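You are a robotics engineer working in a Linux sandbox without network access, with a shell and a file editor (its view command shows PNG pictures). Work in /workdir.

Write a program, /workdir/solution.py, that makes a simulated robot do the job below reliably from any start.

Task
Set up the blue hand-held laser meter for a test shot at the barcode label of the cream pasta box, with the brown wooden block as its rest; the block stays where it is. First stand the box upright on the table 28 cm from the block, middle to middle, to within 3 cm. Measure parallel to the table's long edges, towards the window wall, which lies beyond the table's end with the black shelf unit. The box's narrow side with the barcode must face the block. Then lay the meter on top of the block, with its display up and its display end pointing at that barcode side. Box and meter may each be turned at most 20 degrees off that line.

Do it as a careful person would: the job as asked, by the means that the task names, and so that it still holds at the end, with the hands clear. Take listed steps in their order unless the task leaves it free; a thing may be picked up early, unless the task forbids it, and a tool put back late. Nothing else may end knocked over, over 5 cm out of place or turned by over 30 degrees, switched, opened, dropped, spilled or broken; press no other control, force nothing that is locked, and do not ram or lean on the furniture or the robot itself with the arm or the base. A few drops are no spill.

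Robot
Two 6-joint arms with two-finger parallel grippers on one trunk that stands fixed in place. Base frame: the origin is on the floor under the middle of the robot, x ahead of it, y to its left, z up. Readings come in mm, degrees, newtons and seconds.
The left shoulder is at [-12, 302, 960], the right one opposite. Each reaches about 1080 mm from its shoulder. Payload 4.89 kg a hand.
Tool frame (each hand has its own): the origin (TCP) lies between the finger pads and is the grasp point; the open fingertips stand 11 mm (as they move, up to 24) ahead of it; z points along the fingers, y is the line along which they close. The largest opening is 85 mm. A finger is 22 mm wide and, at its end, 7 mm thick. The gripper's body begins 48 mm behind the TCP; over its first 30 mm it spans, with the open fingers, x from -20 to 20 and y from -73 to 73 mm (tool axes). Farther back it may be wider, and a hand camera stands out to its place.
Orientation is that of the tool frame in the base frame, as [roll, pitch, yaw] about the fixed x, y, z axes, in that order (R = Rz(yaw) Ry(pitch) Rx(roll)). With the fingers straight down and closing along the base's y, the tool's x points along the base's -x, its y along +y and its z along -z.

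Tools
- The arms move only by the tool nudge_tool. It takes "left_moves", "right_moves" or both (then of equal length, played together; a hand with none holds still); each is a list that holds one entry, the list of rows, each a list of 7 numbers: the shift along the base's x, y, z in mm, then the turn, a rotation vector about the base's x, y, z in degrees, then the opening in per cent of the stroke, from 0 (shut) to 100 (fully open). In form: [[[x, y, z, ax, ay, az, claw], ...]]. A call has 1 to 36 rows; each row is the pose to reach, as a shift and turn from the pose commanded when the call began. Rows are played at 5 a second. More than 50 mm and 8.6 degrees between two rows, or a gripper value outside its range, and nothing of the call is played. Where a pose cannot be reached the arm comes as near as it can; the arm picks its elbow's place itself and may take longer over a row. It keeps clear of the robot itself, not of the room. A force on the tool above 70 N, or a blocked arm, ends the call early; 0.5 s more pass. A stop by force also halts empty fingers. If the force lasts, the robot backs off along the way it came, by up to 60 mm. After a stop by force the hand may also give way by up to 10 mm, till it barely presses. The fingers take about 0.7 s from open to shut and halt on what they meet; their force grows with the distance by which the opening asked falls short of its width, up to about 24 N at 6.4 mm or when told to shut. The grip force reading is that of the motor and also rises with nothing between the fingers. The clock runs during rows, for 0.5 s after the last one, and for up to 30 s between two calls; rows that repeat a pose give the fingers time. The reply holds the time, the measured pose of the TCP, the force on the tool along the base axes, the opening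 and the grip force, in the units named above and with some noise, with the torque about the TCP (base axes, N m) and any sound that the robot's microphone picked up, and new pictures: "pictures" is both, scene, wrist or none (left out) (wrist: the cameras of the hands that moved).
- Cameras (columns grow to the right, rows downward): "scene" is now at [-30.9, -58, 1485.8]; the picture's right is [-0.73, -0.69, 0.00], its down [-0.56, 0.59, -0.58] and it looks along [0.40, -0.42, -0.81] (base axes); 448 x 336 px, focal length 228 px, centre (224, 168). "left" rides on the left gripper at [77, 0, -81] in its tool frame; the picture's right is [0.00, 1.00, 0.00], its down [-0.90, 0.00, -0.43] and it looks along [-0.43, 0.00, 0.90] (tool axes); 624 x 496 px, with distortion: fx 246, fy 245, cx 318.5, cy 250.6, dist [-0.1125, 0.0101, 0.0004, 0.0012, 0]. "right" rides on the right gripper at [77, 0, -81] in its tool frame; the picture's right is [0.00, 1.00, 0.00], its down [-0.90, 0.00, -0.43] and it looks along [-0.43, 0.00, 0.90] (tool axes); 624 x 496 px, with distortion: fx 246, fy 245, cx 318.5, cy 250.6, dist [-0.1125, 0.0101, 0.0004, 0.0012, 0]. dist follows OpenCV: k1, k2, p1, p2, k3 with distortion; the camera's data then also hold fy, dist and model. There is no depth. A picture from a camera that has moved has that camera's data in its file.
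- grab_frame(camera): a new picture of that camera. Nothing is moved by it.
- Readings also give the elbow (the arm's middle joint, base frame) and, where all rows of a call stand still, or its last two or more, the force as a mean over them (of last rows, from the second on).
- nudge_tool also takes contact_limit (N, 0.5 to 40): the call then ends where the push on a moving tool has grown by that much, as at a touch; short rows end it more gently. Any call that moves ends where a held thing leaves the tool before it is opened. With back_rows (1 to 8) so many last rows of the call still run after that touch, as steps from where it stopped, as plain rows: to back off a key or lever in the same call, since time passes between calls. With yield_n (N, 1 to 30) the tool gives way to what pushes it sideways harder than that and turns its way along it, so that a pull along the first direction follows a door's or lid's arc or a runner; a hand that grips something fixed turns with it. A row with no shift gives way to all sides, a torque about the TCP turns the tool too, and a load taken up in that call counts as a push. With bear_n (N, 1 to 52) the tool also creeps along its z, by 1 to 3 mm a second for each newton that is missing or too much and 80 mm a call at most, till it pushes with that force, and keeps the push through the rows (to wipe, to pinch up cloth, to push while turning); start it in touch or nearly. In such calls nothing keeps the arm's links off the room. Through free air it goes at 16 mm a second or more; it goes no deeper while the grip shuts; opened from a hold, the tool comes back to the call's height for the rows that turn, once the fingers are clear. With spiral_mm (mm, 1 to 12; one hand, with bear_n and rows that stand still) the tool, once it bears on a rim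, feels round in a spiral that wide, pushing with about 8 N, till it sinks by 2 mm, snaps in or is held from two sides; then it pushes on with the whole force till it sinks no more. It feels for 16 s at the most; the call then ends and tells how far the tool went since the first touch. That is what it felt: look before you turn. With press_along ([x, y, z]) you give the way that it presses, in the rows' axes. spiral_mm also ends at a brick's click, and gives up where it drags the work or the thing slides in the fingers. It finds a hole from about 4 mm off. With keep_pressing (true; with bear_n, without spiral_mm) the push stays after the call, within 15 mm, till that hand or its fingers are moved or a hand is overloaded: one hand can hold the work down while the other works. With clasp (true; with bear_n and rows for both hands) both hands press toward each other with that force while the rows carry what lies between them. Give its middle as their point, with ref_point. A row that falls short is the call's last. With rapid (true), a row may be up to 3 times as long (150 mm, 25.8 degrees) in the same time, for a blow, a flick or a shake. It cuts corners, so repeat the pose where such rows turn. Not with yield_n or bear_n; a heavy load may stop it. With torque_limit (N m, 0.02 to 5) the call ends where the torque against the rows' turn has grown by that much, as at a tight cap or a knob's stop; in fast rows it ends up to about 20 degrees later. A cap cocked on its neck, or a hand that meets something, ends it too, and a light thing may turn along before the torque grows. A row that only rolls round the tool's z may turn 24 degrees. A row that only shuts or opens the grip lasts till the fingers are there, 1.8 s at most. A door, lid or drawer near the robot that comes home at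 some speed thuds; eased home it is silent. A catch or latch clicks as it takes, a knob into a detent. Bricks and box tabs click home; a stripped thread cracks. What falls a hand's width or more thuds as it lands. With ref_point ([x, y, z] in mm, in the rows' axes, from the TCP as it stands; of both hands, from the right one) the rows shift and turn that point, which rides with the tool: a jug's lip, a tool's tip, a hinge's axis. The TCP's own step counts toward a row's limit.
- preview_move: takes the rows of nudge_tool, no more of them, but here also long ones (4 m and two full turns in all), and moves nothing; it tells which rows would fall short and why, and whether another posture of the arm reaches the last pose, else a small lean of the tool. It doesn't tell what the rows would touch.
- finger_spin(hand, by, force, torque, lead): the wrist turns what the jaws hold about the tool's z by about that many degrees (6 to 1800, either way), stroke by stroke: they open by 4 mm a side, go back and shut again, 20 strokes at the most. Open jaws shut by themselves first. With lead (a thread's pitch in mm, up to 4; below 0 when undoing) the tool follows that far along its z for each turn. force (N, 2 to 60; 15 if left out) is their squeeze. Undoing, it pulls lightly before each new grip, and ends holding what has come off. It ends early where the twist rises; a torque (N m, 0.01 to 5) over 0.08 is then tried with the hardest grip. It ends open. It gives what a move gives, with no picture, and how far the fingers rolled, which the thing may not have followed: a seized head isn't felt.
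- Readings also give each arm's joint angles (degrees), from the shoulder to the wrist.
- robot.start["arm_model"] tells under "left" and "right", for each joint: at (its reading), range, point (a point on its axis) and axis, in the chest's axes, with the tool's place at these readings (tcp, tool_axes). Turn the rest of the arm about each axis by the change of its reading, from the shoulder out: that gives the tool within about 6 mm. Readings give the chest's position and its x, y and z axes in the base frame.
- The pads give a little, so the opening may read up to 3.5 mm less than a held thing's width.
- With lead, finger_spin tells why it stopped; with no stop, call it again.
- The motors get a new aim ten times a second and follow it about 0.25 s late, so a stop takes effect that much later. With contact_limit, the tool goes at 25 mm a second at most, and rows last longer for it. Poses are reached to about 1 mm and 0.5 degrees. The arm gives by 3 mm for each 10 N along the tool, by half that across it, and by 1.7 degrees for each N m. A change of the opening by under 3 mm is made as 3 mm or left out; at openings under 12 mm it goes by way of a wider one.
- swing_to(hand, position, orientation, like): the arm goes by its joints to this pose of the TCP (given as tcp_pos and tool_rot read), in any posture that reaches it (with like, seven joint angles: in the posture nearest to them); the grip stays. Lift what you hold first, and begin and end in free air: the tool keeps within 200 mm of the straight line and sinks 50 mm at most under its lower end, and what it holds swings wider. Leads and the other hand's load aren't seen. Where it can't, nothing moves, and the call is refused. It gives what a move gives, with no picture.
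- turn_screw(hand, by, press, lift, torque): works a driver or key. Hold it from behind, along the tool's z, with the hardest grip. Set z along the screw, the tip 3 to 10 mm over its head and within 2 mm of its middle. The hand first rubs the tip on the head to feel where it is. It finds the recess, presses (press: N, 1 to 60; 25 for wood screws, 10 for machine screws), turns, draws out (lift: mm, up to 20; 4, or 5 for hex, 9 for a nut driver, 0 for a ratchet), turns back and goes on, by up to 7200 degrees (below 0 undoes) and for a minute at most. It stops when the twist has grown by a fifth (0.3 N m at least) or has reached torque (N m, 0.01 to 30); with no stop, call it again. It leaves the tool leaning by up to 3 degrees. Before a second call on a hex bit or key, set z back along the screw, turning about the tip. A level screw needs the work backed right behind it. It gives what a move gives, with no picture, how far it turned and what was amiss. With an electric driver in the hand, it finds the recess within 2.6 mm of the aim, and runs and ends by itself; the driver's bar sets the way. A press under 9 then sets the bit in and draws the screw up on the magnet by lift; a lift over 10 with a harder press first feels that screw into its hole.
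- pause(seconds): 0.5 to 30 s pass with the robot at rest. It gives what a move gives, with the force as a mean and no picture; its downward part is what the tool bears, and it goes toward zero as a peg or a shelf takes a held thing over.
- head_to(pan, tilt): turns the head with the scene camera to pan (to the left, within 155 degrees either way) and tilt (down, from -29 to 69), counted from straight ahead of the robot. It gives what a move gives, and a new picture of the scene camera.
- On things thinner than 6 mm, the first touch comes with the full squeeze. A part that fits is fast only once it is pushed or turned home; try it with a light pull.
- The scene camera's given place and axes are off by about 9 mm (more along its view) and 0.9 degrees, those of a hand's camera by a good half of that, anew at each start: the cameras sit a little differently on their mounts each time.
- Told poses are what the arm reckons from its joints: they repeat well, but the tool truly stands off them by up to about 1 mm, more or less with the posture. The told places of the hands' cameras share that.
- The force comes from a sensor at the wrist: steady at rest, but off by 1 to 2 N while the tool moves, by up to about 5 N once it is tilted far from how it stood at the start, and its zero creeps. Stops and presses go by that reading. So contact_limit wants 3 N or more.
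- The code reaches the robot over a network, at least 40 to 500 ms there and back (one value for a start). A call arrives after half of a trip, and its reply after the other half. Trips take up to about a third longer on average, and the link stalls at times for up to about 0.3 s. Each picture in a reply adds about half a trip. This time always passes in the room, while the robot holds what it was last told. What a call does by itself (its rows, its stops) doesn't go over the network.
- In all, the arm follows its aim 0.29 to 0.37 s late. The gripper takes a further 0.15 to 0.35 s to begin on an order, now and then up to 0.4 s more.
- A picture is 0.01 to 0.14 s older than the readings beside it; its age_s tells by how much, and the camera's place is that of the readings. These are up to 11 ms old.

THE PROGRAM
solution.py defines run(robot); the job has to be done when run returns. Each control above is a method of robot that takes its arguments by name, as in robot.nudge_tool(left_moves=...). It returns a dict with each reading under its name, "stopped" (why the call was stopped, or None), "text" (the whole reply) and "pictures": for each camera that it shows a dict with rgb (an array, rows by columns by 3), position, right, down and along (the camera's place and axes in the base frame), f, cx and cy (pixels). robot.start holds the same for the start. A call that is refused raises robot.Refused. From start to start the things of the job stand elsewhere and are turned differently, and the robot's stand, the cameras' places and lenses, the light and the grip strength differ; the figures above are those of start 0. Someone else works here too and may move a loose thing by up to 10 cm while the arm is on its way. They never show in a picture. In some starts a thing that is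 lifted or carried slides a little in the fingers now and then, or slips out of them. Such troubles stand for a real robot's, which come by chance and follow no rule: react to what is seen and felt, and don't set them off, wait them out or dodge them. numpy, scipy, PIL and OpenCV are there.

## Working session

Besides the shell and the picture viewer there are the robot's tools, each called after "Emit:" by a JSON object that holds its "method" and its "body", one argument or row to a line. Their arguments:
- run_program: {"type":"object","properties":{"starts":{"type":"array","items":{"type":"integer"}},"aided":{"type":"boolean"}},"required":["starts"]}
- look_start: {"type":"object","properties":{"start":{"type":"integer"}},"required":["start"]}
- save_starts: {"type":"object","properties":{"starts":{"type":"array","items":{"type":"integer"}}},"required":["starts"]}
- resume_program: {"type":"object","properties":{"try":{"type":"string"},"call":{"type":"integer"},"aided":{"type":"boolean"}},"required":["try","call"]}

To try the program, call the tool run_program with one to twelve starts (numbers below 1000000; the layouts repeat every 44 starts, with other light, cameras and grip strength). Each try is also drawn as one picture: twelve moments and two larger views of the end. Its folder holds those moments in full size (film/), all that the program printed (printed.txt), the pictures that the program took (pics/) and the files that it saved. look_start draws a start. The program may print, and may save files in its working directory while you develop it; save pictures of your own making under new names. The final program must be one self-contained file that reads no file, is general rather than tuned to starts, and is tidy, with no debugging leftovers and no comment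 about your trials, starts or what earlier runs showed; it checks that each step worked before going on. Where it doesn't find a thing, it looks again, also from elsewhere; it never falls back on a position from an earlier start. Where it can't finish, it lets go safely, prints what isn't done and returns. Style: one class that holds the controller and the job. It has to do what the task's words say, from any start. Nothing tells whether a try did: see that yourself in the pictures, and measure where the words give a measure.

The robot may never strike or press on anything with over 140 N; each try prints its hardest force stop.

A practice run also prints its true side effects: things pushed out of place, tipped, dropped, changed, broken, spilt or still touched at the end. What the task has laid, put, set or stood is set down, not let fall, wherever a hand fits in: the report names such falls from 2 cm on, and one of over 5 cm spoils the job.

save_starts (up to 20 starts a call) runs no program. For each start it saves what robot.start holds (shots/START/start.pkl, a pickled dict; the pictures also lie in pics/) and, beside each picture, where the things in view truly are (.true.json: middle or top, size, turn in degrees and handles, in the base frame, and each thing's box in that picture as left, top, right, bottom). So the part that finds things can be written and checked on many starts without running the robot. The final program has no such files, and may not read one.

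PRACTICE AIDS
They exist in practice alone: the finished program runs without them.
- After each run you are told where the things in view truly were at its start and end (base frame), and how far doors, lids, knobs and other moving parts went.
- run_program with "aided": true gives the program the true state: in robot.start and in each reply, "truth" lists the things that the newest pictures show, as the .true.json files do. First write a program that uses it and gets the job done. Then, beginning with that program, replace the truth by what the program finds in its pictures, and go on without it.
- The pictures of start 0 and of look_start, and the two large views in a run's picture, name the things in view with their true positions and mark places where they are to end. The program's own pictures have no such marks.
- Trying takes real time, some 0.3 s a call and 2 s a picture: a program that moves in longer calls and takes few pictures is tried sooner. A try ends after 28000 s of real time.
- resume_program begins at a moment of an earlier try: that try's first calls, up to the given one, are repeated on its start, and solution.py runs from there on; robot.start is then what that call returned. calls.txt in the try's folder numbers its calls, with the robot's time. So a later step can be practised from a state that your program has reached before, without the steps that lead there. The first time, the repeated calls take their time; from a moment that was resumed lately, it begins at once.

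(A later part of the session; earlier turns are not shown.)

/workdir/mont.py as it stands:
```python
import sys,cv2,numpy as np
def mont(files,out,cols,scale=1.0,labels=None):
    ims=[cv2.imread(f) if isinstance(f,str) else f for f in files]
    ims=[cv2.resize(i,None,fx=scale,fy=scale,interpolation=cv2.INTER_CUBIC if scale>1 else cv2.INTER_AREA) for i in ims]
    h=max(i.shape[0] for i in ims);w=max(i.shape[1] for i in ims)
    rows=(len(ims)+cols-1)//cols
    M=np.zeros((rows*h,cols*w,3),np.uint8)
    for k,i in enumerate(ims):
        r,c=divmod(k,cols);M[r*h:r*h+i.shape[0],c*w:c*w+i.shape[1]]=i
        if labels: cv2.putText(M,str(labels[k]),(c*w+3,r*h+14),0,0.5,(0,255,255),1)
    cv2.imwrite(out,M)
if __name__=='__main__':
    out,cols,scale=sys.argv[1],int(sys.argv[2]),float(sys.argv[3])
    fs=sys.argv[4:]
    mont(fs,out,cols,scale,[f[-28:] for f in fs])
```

View /workdir/v/s1.png

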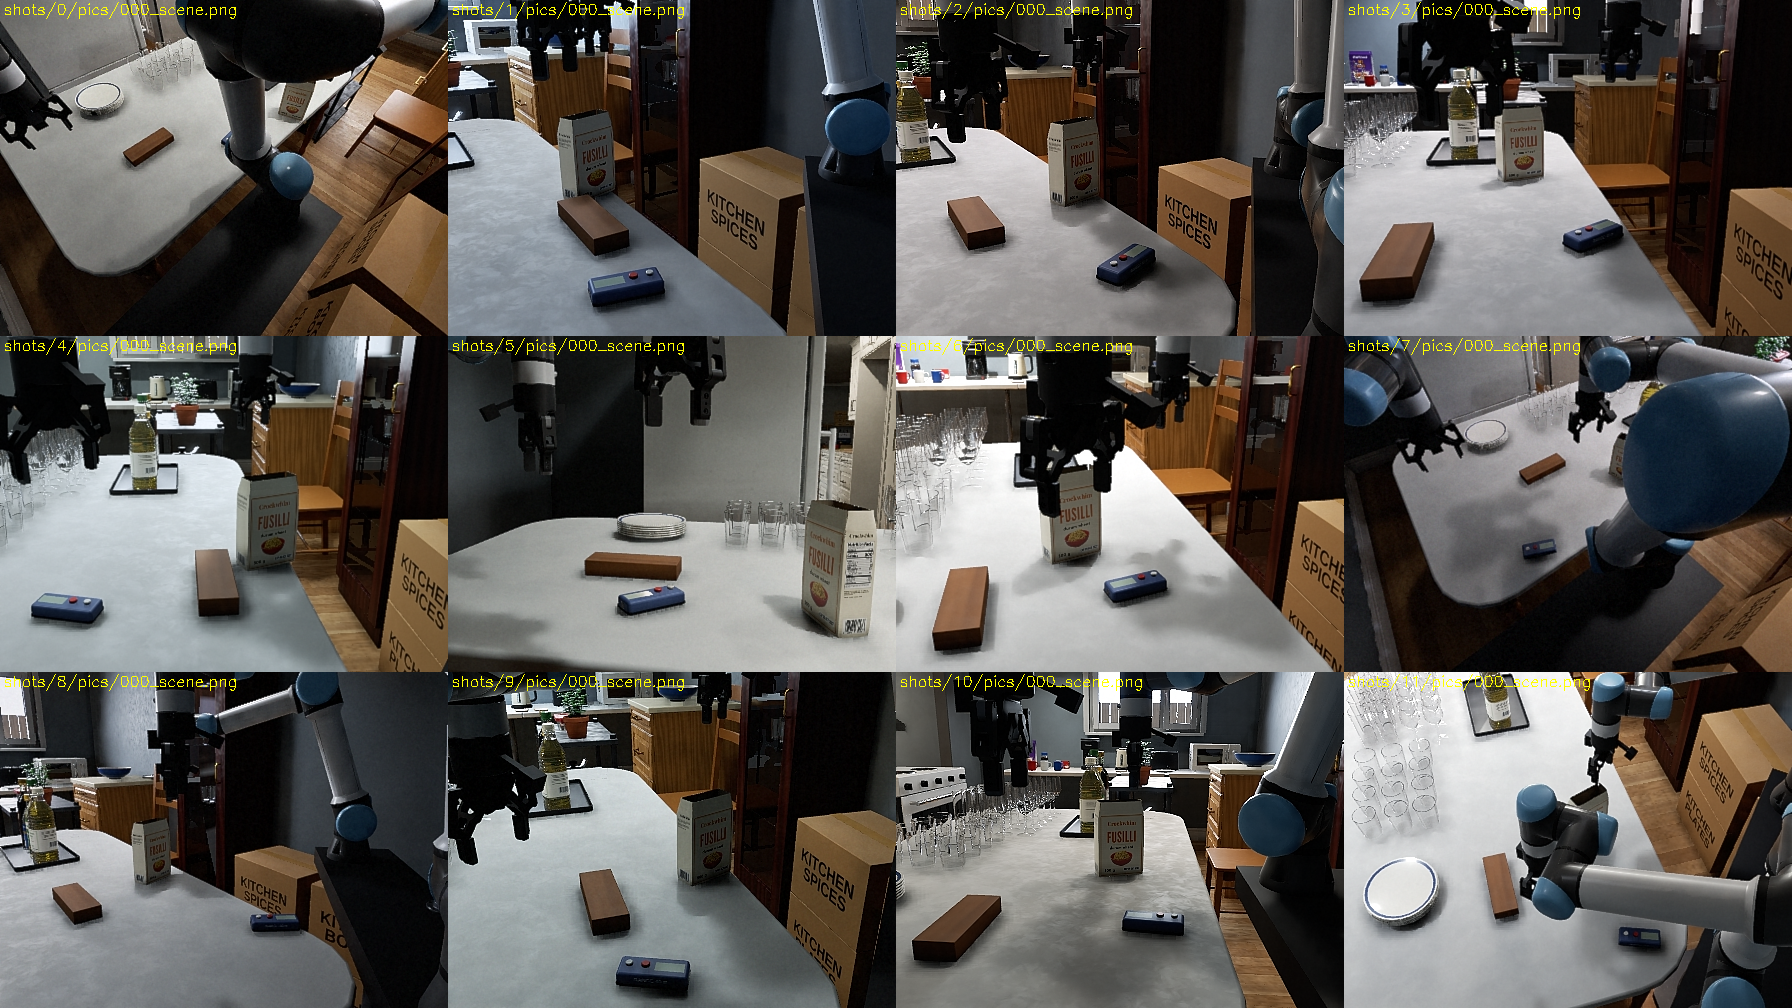

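View /workdir/v/s2.png

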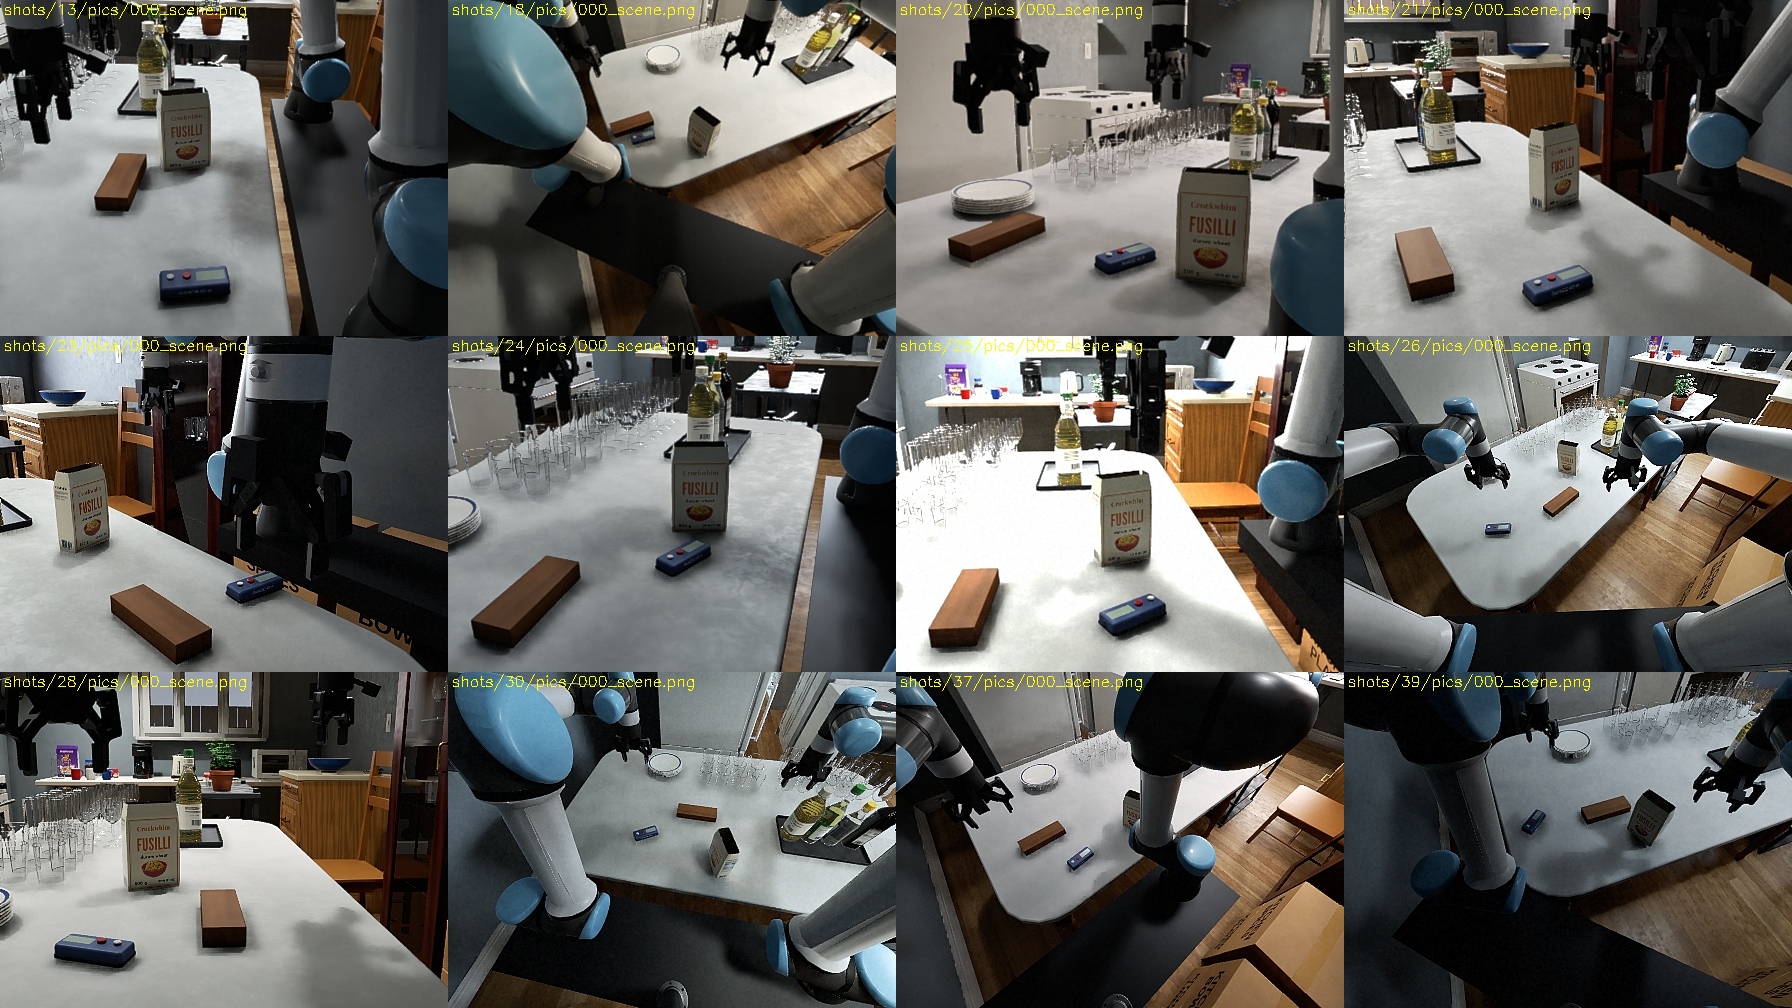

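```bash
cd /workdir; cat > crops.py <<'E'
import json,cv2,sys,numpy as np
from mont import mont
name=sys.argv[1]; cams=sys.argv[2].split(','); out=sys.argv[3]; S=int(sys.argv[4]); minsz=int(sys.argv[5])
ims=[];lab=[]
for i in range(44):
  for c in cams:
    T=json.load(open(f'shots/{i}/pics/000_{c}.true.json'))['things']
    t=[t for t in T if t['name']==name and 'box' in t]
    if not t: continue
    l,tp,r,b=t[0]['box']; im=cv2.imread(f'shots/{i}/pics/000_{c}.png')
    if max(r-l,b-tp)<minsz: continue
    s=int(max(r-l,b-tp)*0.6);cx=(l+r)//2;cy=(tp+b)//2
    p=cv2.copyMakeBorder(im,400,400,400,400,cv2.BORDER_CONSTANT)
    cr=p[max(0,cy+400-s):cy+400+s,max(0,cx+400-s):cx+400+s]
    ims.append(cv2.resize(cr,(S,S),interpolation=cv2.INTER_CUBIC));lab.append(f'{i}{c}')
print(len(ims))
n=int(sys.argv[6]) if len(sys.argv)>6 else 24
mont(ims[:n],out,1800//S,1,lab)
E
python3 crops.py "pasta box" scene v/b1.png 360 85 20;python3 crops.py "pasta box" right,left v/b2.png 300 85 24
```

```text
27
81
```

View /workdir/v/b1.png

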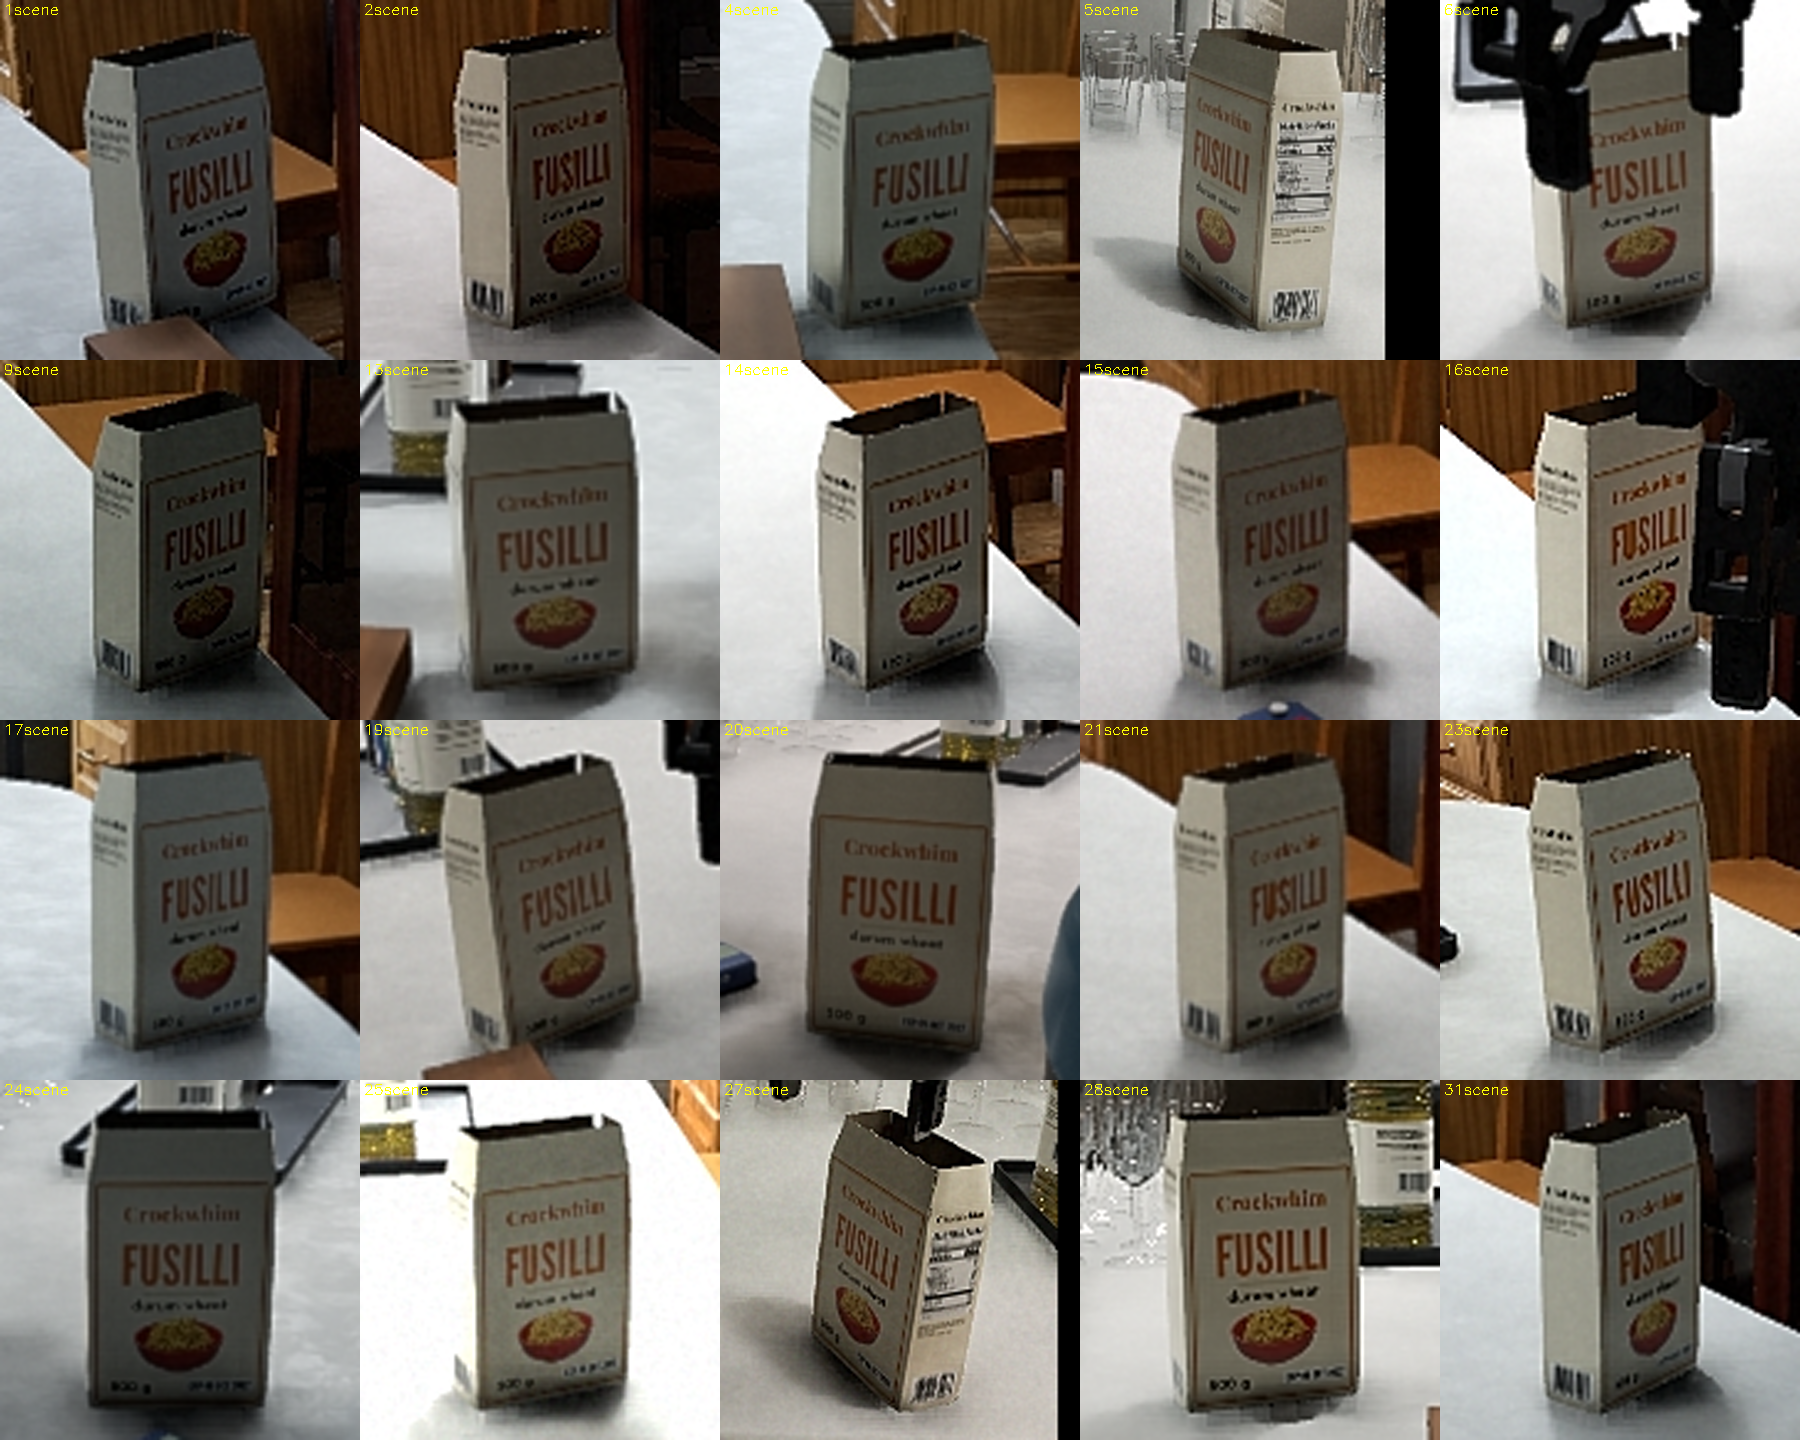

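View /workdir/v/b2.png

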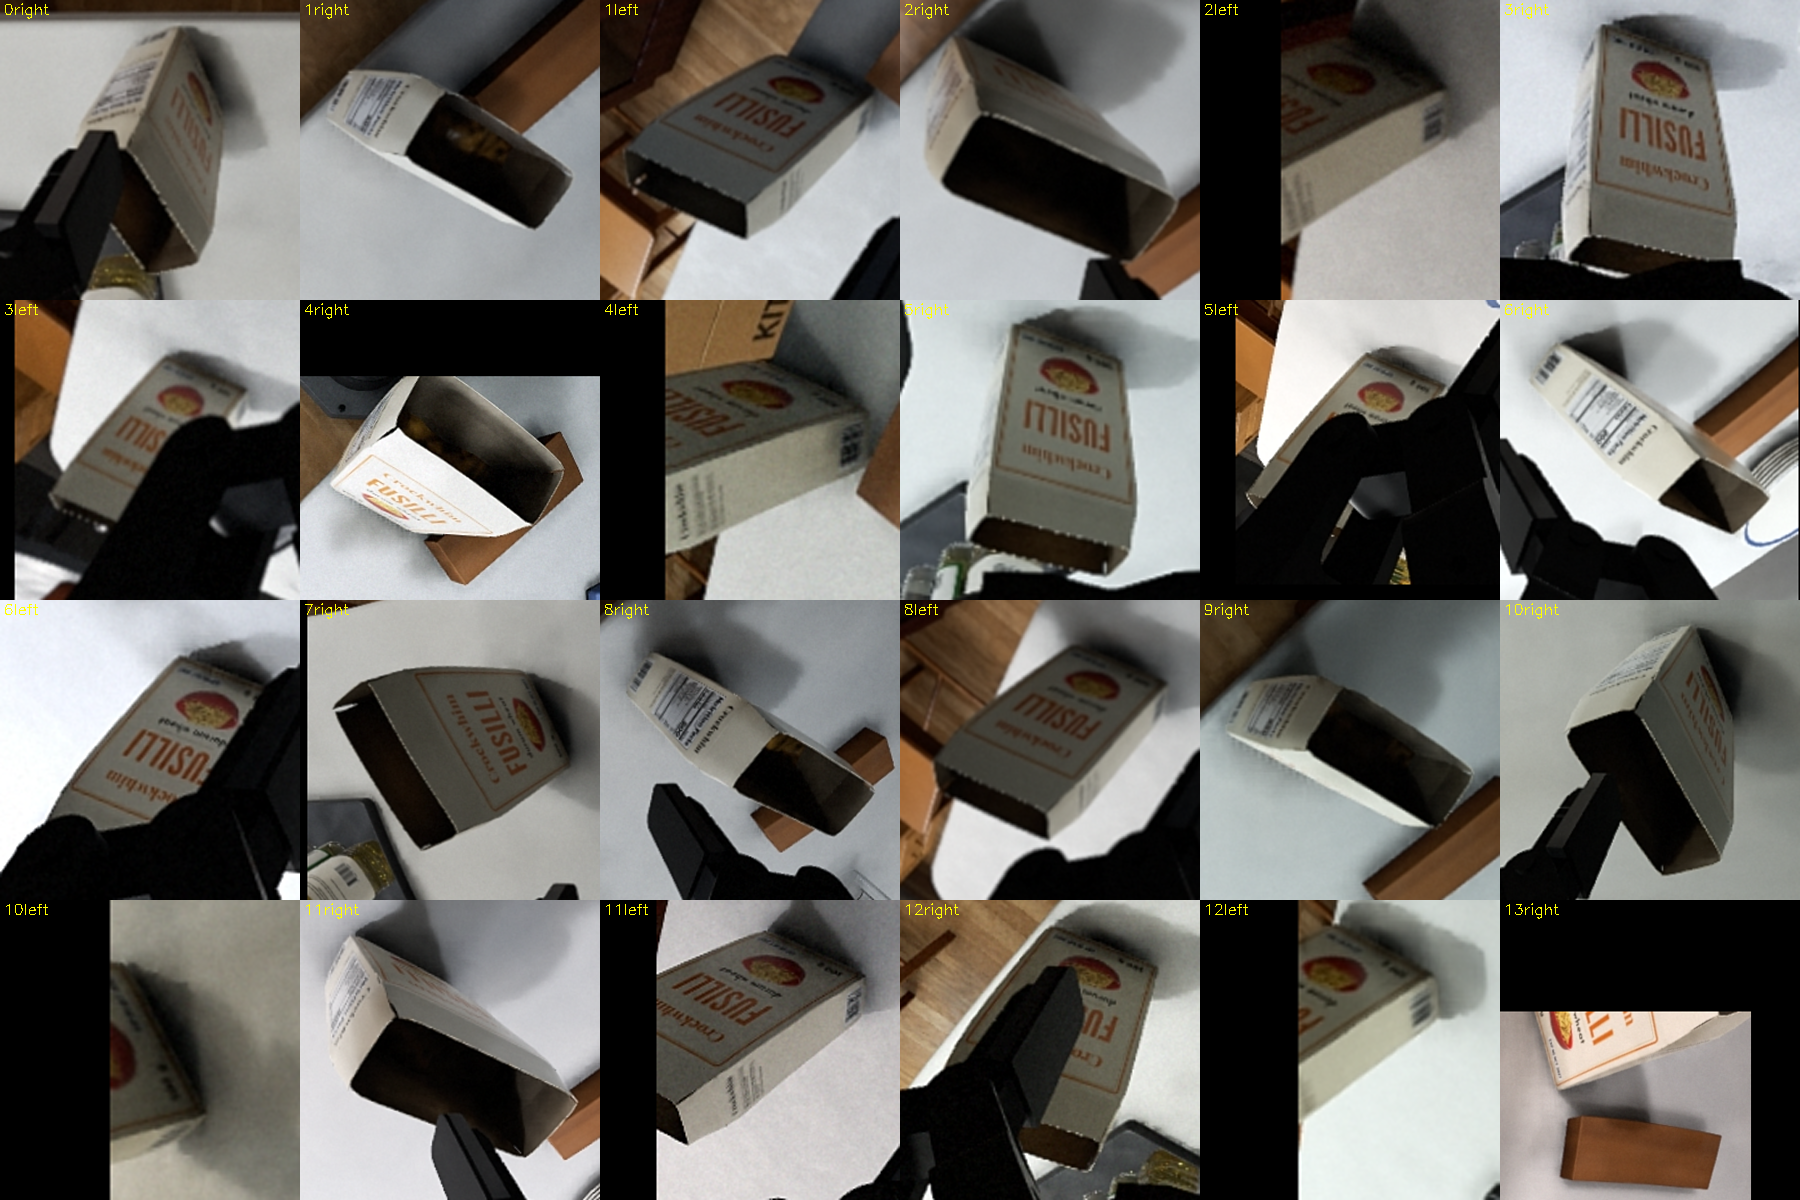

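```bash
cd /workdir; cat > kin.py <<'E'
import numpy as np
from scipy.spatial.transform import Rotation as Rot
def unit(v): v=np.asarray(v,float); return v/np.linalg.norm(v,axis=-1,keepdims=True)
def fk(m,q):
    R=np.eye(3);t=np.zeros(3);pts=[]
    for i in range(7):
        p=np.array(m['point'][i]);a=np.array(m['axis'][i])
        pts.append(R@p+t)
        if not a.any(): continue
        Ri=Rot.from_rotvec(unit(a)*np.radians(q[i]-m['at'][i])).as_matrix()
        t=t+R@(p-Ri@p);R=R@Ri
    return R@np.array(m['tcp'])+t+[0,0,960],R@np.array(m['tool_axes']).T,np.array(pts)+[0,0,960]
def ik(side,p,R,flip=1):
    s=1 if side=='right' else -1
    B=np.array([60,-420*s,960.]);d=134*s
    z=R[:,2];W=p-242*z-B
    r=np.hypot(W[0],W[1])
    if r<135: return None
    th=np.arctan2(W[1],W[0])-np.arcsin(d/r)
    u=np.array([np.cos(th),np.sin(th),0]);n=np.array([-u[1],u[0],0])
    a=np.cross(z,n);sa=np.linalg.norm(a);a=flip*a/sa
    V=W-100*a;h,v=V@u,V[2];L=np.hypot(h,v)
    c=(L*L-425**2-392**2)/(2*425*392)
    if abs(c)>1: return None
    el=np.arccos(c)
    up=np.arctan2(v,h)+np.arctan2(392*np.sin(el),425+392*c)
    return dict(th=np.degrees(th),el=np.degrees(el),up=np.degrees(up),L=L,sa=sa,a=a,j7=np.degrees(np.arctan2(np.cross(-a,R[:,0])@z,-a@R[:,0])))
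if __name__=='__main__':
    import pickle
    for i in (0,1,5):
        s=pickle.load(open(f'shots/{i}/start.pkl','rb'))
        for side in('left','right'):
            m=s['arm_model'][side]
            for q in (m['at'],[10,30,0,50,70,60,40]):
                p,R,pts=fk(m,q);print(side,q,p.round(1),{k:np.round(v,2) for k,v in ik(side,p,R).items()})
E
python3 kin.py
```

```text
left [31.24, 24.29, 0.0, 71.28, 95.58, 90.0, 31.25] [ 559.1  -39.5 1067.3] {'th': np.float64(-31.24), 'el': np.float64(71.27), 'up': np.float64(65.7), 'L': np.float64(664.28), 'sa': np.float64(1.0), 'a': array([ 0.85, -0.52,  0.  ]), 'j7': np.float64(-31.25)}
left [10, 30, 0, 50, 70, 60, 40] [ 666.4   54.1 1172.3] {'th': np.float64(-10.0), 'el': np.float64(49.99), 'up': np.float64(59.99), 'L': np.float64(740.6), 'sa': np.float64(0.87), 'a': array([ 0.97, -0.17, -0.17]), 'j7': np.float64(-40.0)}
right [-93.86, -14.89, 0.0, 111.79, 96.86, 90.08, -93.9] [ 167.8 -807.9 1081.5] {'th': np.float64(-93.86), 'el': np.float64(111.8), 'up': np.float64(104.89), 'L': np.float64(458.88), 'sa': np.float64(1.0), 'a': array([-0.07, -1.  , -0.  ]), 'j7': np.float64(-93.91)}
right [10, 30, 0, 50, 70, 60, 40] [ 666.3  -54.  1172.2] {'th': np.float64(10.01), 'el': np.float64(50.0), 'up': np.float64(59.99), 'L': np.float64(740.58), 'sa': np.float64(0.87), 'a': array([ 0.97,  0.17, -0.17]), 'j7': np.float64(40.0)}
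left [21.84, 13.09, 0.0, 81.25, 94.31, 89.95, 21.8] [ 555.    77.  1102.2] {'th': np.float64(-21.84), 'el': np.float64(81.25), 'up': np.float64(76.9), 'L': np.float64(620.49), 'sa': np.float64(1.0), 'a': array([ 0.93, -0.37, -0.  ]), 'j7': np.float64(-21.81)}
left [10, 30, 0, 50, 70, 60, 40] [ 666.4   54.1 1172.3] {'th': np.float64(-10.0), 'el': np.float64(49.99), 'up': np.float64(59.99), 'L': np.float64(740.61), 'sa': np.float64(0.87), 'a': array([ 0.97, -0.17, -0.17]), 'j7': np.float64(-40.01)}
right [-8.83, 15.79, 0.0, 80.11, 95.95, 90.0, -8.85] [ 679.2 -380.6 1086.7] {'th': np.float64(-8.83), 'el': np.float64(80.11), 'up': np.float64(74.2), 'L': np.float64(625.72), 'sa': np.float64(1.0), 'a': array([ 0.99, -0.15,  0.  ]), 'j7': np.float64(-8.85)}
right [10, 30, 0, 50, 70, 60, 40] [ 666.3  -54.2 1172.3] {'th': np.float64(10.0), 'el': np.float64(50.01), 'up': np.float64(60.0), 'L': np.float64(740.56), 'sa': np.float64(0.87), 'a': array([ 0.97,  0.17, -0.17]), 'j7': np.float64(40.0)}
left [11.14, 4.89, 0.0, 106.12, 111.03, 89.98, 11.17] [ 526.8  191.4 1000.9] {'th': np.float64(-11.14), 'el': np.float64(106.13), 'up': np.float64(85.12), 'L': np.float64(491.63), 'sa': np.float64(1.0), 'a': array([ 0.98, -0.19,  0.  ]), 'j7': np.float64(-11.17)}
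left [10, 30, 0, 50, 70, 60, 40] [ 666.3   54.1 1172.3] {'th': np.float64(-10.0), 'el': np.float64(50.02), 'up': np.float64(60.0), 'L': np.float64(740.54), 'sa': np.float64(0.87), 'a': array([ 0.97, -0.17, -0.17]), 'j7': np.float64(-40.0)}
right [8.03, 4.42, 0.0, 93.98, 98.43, 89.99, 8.04] [ 556.8 -214.5 1084.5] {'th': np.float64(8.04), 'el': np.float64(93.99), 'up': np.float64(85.58), 'L': np.float64(557.78), 'sa': np.float64(1.0), 'a': array([0.99, 0.14, 0.  ]), 'j7': np.float64(8.04)}
right [10, 30, 0, 50, 70, 60, 40] [ 666.3  -54.1 1172.3] {'th': np.float64(10.01), 'el': np.float64(50.02), 'up': np.float64(60.01), 'L': np.float64(740.52), 'sa': np.float64(0.87), 'a': array([ 0.97,  0.17, -0.17]), 'j7': np.float64(40.01)}
```

```bash
cd /workdir; cat > solution.py <<'E'
import numpy as np, pickle
from scipy.spatial.transform import Rotation as Rot
def frame(head,tilt):
    h=np.radians(head);t=np.radians(tilt)
    u=np.array([np.cos(h),np.sin(h),0]);Z=np.array([0,0,1.])
    z=u*np.sin(t)-Z*np.cos(t);x=-u*np.cos(t)-Z*np.sin(t)
    return np.c_[x,np.cross(z,x),z]
class C:
    def __init__(s,robot): s.r=robot;s.last=robot.start
    def go(s,side,p,R,claw=100,pics='none',**k):
        p0=np.array(s.last[side+'_tcp_pos']);R0=Rot.from_euler('xyz',s.last[side+'_tool_rot'],degrees=True)
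        d=np.array(p)-p0;w=(Rot.from_matrix(R)*R0.inv()).as_rotvec(degrees=True)
        n=int(max(np.linalg.norm(d)/35,np.linalg.norm(w)/7))+1
        rows=[[*(d*i/n),*(w*i/n),claw] for i in range(1,n+1)];rows+=[rows[-1]]*2
        s.last=s.r.nudge_tool(**{side+'_moves':[[[float(v) for v in r] for r in rows]]},pictures=pics,**k)
        print(s.last['text']);print('want',p);return s.last
def run(robot):
    c=C(robot)
    print(robot.start.get('truth'))
    print([a for a in dir(robot) if not a.startswith('_')])
    b=np.array([578,-148,765.])
    u=np.array([np.cos(np.radians(65)),np.sin(np.radians(65)),0])
    c.go('right',[562,-300,1100],frame(0,0))
    c.go('right',b-u*200+[0,0,300],frame(65,0),pics='wrist')
    c.go('right',b-u*130+[0,0,60],frame(65,10),pics='wrist')
    c.go('right',b-u*200+[0,0,300],frame(65,0))
    c.go('right',[500,-450,1100],frame(0,0))
    c.go('left',b+u*200+[0,0,300],frame(-115,0),pics='wrist')
    c.go('left',b+u*130+[0,0,70],frame(-115,10),pics='both')
    print(c.last.get('truth'))
    print({k:v for k,v in c.last.items() if k not in('pictures','text')})
    c.go('left',b+u*200+[0,0,300],frame(-115,0))
    c.go('left',[600,100,1100],frame(-45,50),pics='wrist')
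    c.go('left',[600,200,1100],frame(45,0))
    c.go('left',[500,400,1100],frame(135,50),pics='wrist')
E
```

```text
(no output)
```

Emit:
{"method": "run_program", "body": {
  "starts": [2],
  "aided": true
}}

```text
start 2: the program ran to its end; ended at 37 s after 11 calls; force stops 0; side effects: none; picture: runs/005_start2/film.png
truly, at the start (base frame, mm): pasta box middle [578.0, -148.0, 860.0], turned -115.0 degrees; dining table top [1075.0, -14.0, 765.0], turned 135.0 degrees; laser distance meter middle [368.0, 165.0, 778.0], turned -110.0 degrees; wooden trivet middle [713.0, 78.0, 782.0], turned 135.0 degrees; distance meter clear button middle [381.0, 201.0, 794.0], slid to -0.0 (shut 0.0, open 3.0); distance meter measure button middle [372.0, 177.0, 794.0], slid to -0.0 (shut 0.0, open 3.0)
truly, at the end (base frame, mm): pasta box middle [578.0, -148.0, 860.0], turned -115.0 degrees; laser distance meter middle [368.0, 165.0, 778.0], turned -110.0 degrees; wooden trivet middle [713.0, 78.0, 782.0], turned 135.0 degrees; distance meter clear button middle [381.0, 201.0, 794.0], slid to -0.0 (shut 0.0, open 3.0); distance meter measure button middle [372.0, 177.0, 794.0], slid to -0.0 (shut 0.0, open 3.0)
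truly, parts that move: distance meter clear button slides from 0 (shut) to 3 (open) mm: -0 at the start, -0 to -0 on the way, -0 at the end; distance meter measure button slides from 0 (shut) to 3 (open) mm: -0 at the start, -0 to -0 on the way, -0 at the end
[-179.9, 50.2, 134.9]
left_wrist_force: [0.9, -2.3, -0.7]
left_mean force: [0.65, -1.86, -0.31]
left_wrist_torque: [0.14, 0.07, 0.03]
left_opening: 85.2
left_gripper_force: 0.0
left_joint angles: [7.3, 2.6, 0.0, 117.8, 163.7, 61.8, -26.5]
left_elbow: [78.0, 411.0, 1385.0]
right_tcp_pos: [499.7, -450.4, 1100.2]
right_tool_rot: [179.8, 0.2, 179.9]
right_wrist_force: [0.2, 0.2, 0.0]
right_mean force: [0.23, 0.12, -0.01]
right_wrist_torque: [-0.02, 0.02, 0.01]
right_opening: 85.2
right_gripper_force: 0.1
right_joint angles: [-21.8, -9.6, 0.0, 105.0, 95.5, 89.7, -21.7]
right_elbow: [-2.9, -387.1, 1379.1]
left joints allow a turn about the tool's z of: [140.0, -200.0]
chest position: [-0.0, 0.0, 960.0]
chest axes: [[1.0, 0.0, 0.0], [0.0, 1.0, 0.0], [0.0, 0.0, 1.0]]
want [600, 100, 1100]
time_s: 32.4
left_tcp_pos: [600.2, 199.6, 1100.1]
left_tool_rot: [-179.8, 0.0, -135.0]
left_wrist_force: [0.5, -1.4, 0.1]
left_mean force: [0.17, -1.02, 0.12]
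left_wrist_torque: [0.2, 0.05, 0.0]
left_opening: 85.2
left_gripper_force: 0.1
left_joint angles: [8.9, 10.4, 0.0, 84.9, 95.4, 89.9, 53.9]
left_elbow: [134.9, 401.0, 1377.8]
right_tcp_pos: [499.8, -450.5, 1100.2]
right_tool_rot: [179.8, 0.2, 179.9]
right_wrist_force: [0.5, 0.0, -0.2]
right_mean force: [0.46, 0.03, -0.21]
right_wrist_torque: [0.01, 0.07, 0.01]
right_opening: 85.2
right_gripper_force: 0.0
right_joint angles: [-21.8, -9.6, 0.0, 105.0, 95.5, 89.7, -21.7]
right_elbow: [-2.9, -387.1, 1379.1]
left joints allow a turn about the tool's z of: [230.0, -120.0]
chest position: [-0.0, 0.0, 960.0]
chest axes: [[1.0, 0.0, 0.0], [0.0, 1.0, 0.0], [0.0, 0.0, 1.0]]
want [600, 200, 1100]
time_s: 36.6
left_tcp_pos: [500.5, 399.8, 1100.0]
left_tool_rot: [179.8, 50.1, -45.0]
left_wrist_force: [0.3, -0.2, 0.1]
left_mean force: [-0.14, 0.0, 0.42]
left_wrist_torque: [0.05, -0.07, 0.09]
left_opening: 85.2
left_gripper_force: 0.1
left_joint angles: [1.7, 15.3, 0.0, 81.9, 56.0, 121.5, 148.9]
left_elbow: [172.0, 410.1, 1370.0]
right_tcp_pos: [499.7, -450.4, 1100.2]
right_tool_rot: [179.8, 0.2, 179.9]
right_wrist_force: [0.3, -0.2, -0.4]
right_mean force: [0.48, -0.01, -0.27]
right_wrist_torque: [0.02, 0.05, 0.01]
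right_opening: 85.2
right_gripper_force: 0.0
right_joint angles: [-21.8, -9.6, 0.0, 105.0, 95.5, 89.7, -21.7]
right_elbow: [-2.9, -387.1, 1379.1]
left joints allow a turn about the tool's z of: [320.0, -20.0]
chest position: [-0.0, 0.0, 960.0]
chest axes: [[1.0, 0.0, 0.0], [0.0, 1.0, 0.0], [0.0, 0.0, 1.0]]
want [500, 400, 1100]
```

```bash
cd /workdir; ls -R runs/005_start2; head -c 2500 runs/005_start2/printed.txt; grep -n "^{'stopped\|^\[{" runs/005_start2/printed.txt | cut -c1-2500; cat runs/005_start2/calls.txt | cut -c1-200; python3 mont.py v/a.png 3 1 $(ls runs/005_start2/pics/*.png | grep -v 000_)
```

```text
runs/005_start2:
calls.txt
film
film.png
pics
printed.txt
solution.py

runs/005_start2/film:
00_0s.png
01_8s.png
02_8s.png
03_14s.png
04_14s.png
05_21s.png
06_21s.png
07_28s.png
08_28s.png
09_37s.png
10_37s.png
11_37s.png

runs/005_start2/pics:
000_left.json
000_left.png
000_right.json
000_right.png
000_scene.json
000_scene.png
002_right.json
002_right.png
003_right.json
003_right.png
008_left.json
008_left.png
009_left.json
009_left.png
009_scene.json
009_scene.png
011_left.json
011_left.png
014_left.json
014_left.png
[{'name': 'pasta box', 'centre': [578.0, -148.0, 860.0], 'size': [122.0, 56.0, 190.0], 'yaw': -115.0, 'tilt': 0, 'foot_top_z': [765.0, 955.0]}, {'name': 'dining table', 'top': [1075.0, -14.0, 765.0], 'size': [1540.0, 900.0], 'yaw': 135.0}, {'name': 'laser distance meter', 'centre': [368.0, 165.0, 778.0], 'size': [112.0, 48.0, 26.0], 'yaw': -110.0, 'tilt': 0, 'foot_top_z': [765.0, 791.0]}, {'name': 'wooden trivet', 'centre': [713.0, 78.0, 782.0], 'size': [200.0, 70.0, 35.0], 'yaw': 135.0, 'tilt': 0, 'foot_top_z': [765.0, 800.0]}, {'name': 'distance meter clear button', 'centre': [381.0, 201.0, 794.0], 'handles': [[381.0, 201.0, 797.0]], 'moves':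 'slides', 'axis': [0.0, 0.0, -1.0], 'now': -0.0, 'shut_open': [0.0, 3.0]}, {'name': 'distance meter measure button', 'centre': [372.0, 177.0, 794.0], 'handles': [[372.0, 177.0, 797.0]], 'moves': 'slides', 'axis': [0.0, 0.0, -1.0], 'now': -0.0, 'shut_open': [0.0, 3.0]}]
['Refused', 'start']
time_s: 1.8
left_tcp_pos: [554.6, 289.3, 1023.0]
left_tool_rot: [-179.9, 0.1, -180.0]
left_wrist_force: [0.1, -0.1, 0.1]
left_mean force: [0.15, 0.02, 0.24]
left_wrist_torque: [0.01, 0.01, 0.0]
left_opening: 85.2
left_gripper_force: 0.1
left_joint angles: [-0.4, 2.7, 0.0, 105.1, 107.9, 89.9, -0.4]
left_elbow: [79.9, 413.1, 1385.1]
right_tcp_pos: [561.6, -300.0, 1100.0]
right_tool_rot: [-180.0, 0.0, 179.9]
right_wrist_force: [0.0, -0.2, -0.2]
right_mean force: [-0.08, -0.45, 0.02]
right_wrist_torque: [0.02, 0.01, 0.01]
right_opening: 85.2
right_gripper_force: 0.1
right_joint angles: [-1.6, 1.2, 0.0, 95.1, 96.3, 90.0, -1.5]
right_elbow: [68.8, -413.1, 1385.0]
right joints allow a turn about the tool's z of: [170.0, -170.0]
chest position: [-0.0, 0.0, 960.0]
chest axes: [[1.0, 0.0, 0.0], [0.0, 1.0, 0.0], [0.0, 0.0, 1.0]]
want [562, -300, 1100]
time_s: 5.0
left_tcp_pos: [554.6, 289.4, 1022.9]
left_tool_rot: [-179.9, 0.1, -180.0]
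left_wrist_force: [0.0, -0.1, 0.5]
left_mean force: [0.11, -0.04, 0.28]
left_wrist_torque: [0.01, 0.0, 0.0]
left_opening: 85.2
left_gripper_force: 0.2
left_joint angles: [-0.4, 2.7, 0.0, 105.1, 107.9, 89.9, -0.4]
left_elbow: [79.9, 413.1, 1385.1]
right_tcp_pos: [493.8, -329.4, 1065.2]
right_tool_rot: [180.0, 0.1, -114.9]
right_wrist_force: [0.3, -0.1, 0.2]
right_mean force: [0.21, -0.19, -0.03]
right_wrist_torque: [0.02, 0.04, 0.01]
right_opening: 85.2
right_gripper_force: 0.1
right_joint angles: [-5.9, -8.6, 0.0, 109.3, 100.8, 89.9, -70.9]
right_elbow: [-1.8, -407.2, 1380.2]
right joints allow a turn about th1:[{'name': 'pasta box', 'centre': [578.0, -148.0, 860.0], 'size': [122.0, 56.0, 190.0], 'yaw': -115.0, 'tilt': 0, 'foot_top_z': [765.0, 955.0]}, {'name': 'dining table', 'top': [1075.0, -14.0, 765.0], 'size': [1540.0, 900.0], 'yaw': 135.0}, {'name': 'laser distance meter', 'centre': [368.0, 165.0, 778.0], 'size': [112.0, 48.0, 26.0], 'yaw': -110.0, 'tilt': 0, 'foot_top_z': [765.0, 791.0]}, {'name': 'wooden trivet', 'centre': [713.0, 78.0, 782.0], 'size': [200.0, 70.0, 35.0], 'yaw': 135.0, 'tilt': 0, 'foot_top_z': [765.0, 800.0]}, {'name': 'distance meter clear button', 'centre': [381.0, 201.0, 794.0], 'handles': [[381.0, 201.0, 797.0]], 'moves': 'slides', 'axis': [0.0, 0.0, -1.0], 'now': -0.0, 'shut_open': [0.0, 3.0]}, {'name': 'distance meter measure button', 'centre': [372.0, 177.0, 794.0], 'handles': [[372.0, 177.0, 797.0]], 'moves': 'slides', 'axis': [0.0, 0.0, -1.0], 'now': -0.0, 'shut_open': [0.0, 3.0]}]
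164:[{'name': 'pasta box', 'centre': [578.0, -148.0, 860.0], 'size': [122.0, 56.0, 190.0], 'yaw': -115.0, 'tilt': 0, 'foot_top_z': [765.0, 955.0]}, {'name': 'laser distance meter', 'centre': [368.0, 165.0, 778.0], 'size': [112.0, 48.0, 26.0], 'yaw': -110.0, 'tilt': 0, 'foot_top_z': [765.0, 791.0]}, {'name': 'wooden trivet', 'centre': [713.0, 78.0, 782.0], 'size': [200.0, 70.0, 35.0], 'yaw': 135.0, 'tilt': 0, 'foot_top_z': [765.0, 800.0]}, {'name': 'distance meter measure button', 'centre': [372.0, 177.0, 794.0], 'handles': [[372.0, 177.0, 797.0]], 'moves': 'slides', 'axis': [0.0, 0.0, -1.0], 'now': -0.0, 'shut_open': [0.0, 3.0]}, {'name': 'distance meter clear button', 'centre': [381.0, 201.0, 794.0], 'handles': [[381.0, 201.0, 797.0]], 'moves': 'slides', 'axis': [0.0, 0.0, -1.0], 'now': -0.0, 'shut_open': [0.0, 3.0]}]
165:{'stopped': None, 'time_s': 21.4, 'left_tcp_pos': [632.6, -29.6, 835.0], 'left_tool_rot': [-179.9, 10.2, 64.9], 'left_wrist_force': [0.7, -1.5, 0.9], 'left_mean force': [0.86, -1.83, 0.3], 'left_wrist_torque': [0.25, 0.07, -0.05], 'left_opening': 85.2, 'left_gripper_force': 0.0, 'left_joint angles': [24.1, 40.5, 0.0, 81.8, 122.0, 79.8, -91.1], 'left_elbow': [309.1, 300.9, 1283.2], 'right_tcp_pos': [499.8, -450.4, 1100.2], 'right_tool_rot': [179.8, 0.2, 179.9], 'right_wrist_force': [0.6, -0.1, -0.4], 'right_mean force': [0.43, -0.15, -0.14], 'right_wrist_torque': [0.02, 0.08, 0.01], 'right_opening': 85.2, 'right_gripper_force': 0.0, 'right_joint angles': [-21.8, -9.6, 0.0, 105.0, 95.5, 89.7, -21.7], 'right_elbow': [-2.9, -387.1, 1379.1], "left joints allow a turn about the tool's z of": [80.0, -260.0], 'chest position': [-0.0, 0.0, 960.0], 'chest axes': [[1.0, 0.0, 0.0], [0.0, 1.0, 0.0], [0.0, 0.0, 1.0]], 'truth': [{'name': 'pasta box', 'centre': [578.0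, -148.0, 860.0], 'size': [122.0, 56.0, 190.0], 'yaw': -115.0, 'tilt': 0, 'foot_top_z': [765.0, 955.0]}, {'name': 'laser distance meter', 'centre': [368.0, 165.0, 778.0], 'size': [112.0, 48.0, 26.0], 'yaw': -110.0, 'tilt': 0, 'foot_top_z': [765.0, 791.0]}, {'name': 'wooden trivet', 'centre': [713.0, 78.0, 782.0], 'size': [200.0, 70.0, 35.0], 'yaw': 135.0, 'tilt': 0, 'foot_top_z': [765.0, 800.0]}, {'name': 'distance meter measure button', 'centre': [372.0, 177.0, 794.0], 'handles': [[372.0, 177.0, 797.0]], 'moves': 'slides', 'axis': [0.0, 0.0, -1.0], 'now': -0.0, 'shut_open': [0.0, 3.0]}, {'name': 'distance meter clear button', 'centre': [381.0, 201.0, 794.0], 'handles': [[381.0, 201.0, 797.0]], 'moves': 'slides', 'axis': [0.0, 0.0, -1.0], 'now': -0.0, 'shut_open': [0.0, 3.0]}]}
1 1.8 s nudge_tool
2 5.0 s nudge_tool
3 7.9 s nudge_tool
4 10.8 s nudge_tool
5 14.1 s nudge_tool
6 18.7 s nudge_tool
7 21.4 s nudge_tool
8 24.2 s nudge_tool
9 28.1 s nudge_tool
10 32.4 s nudge_tool
11 36.6 s nudge_tool
```

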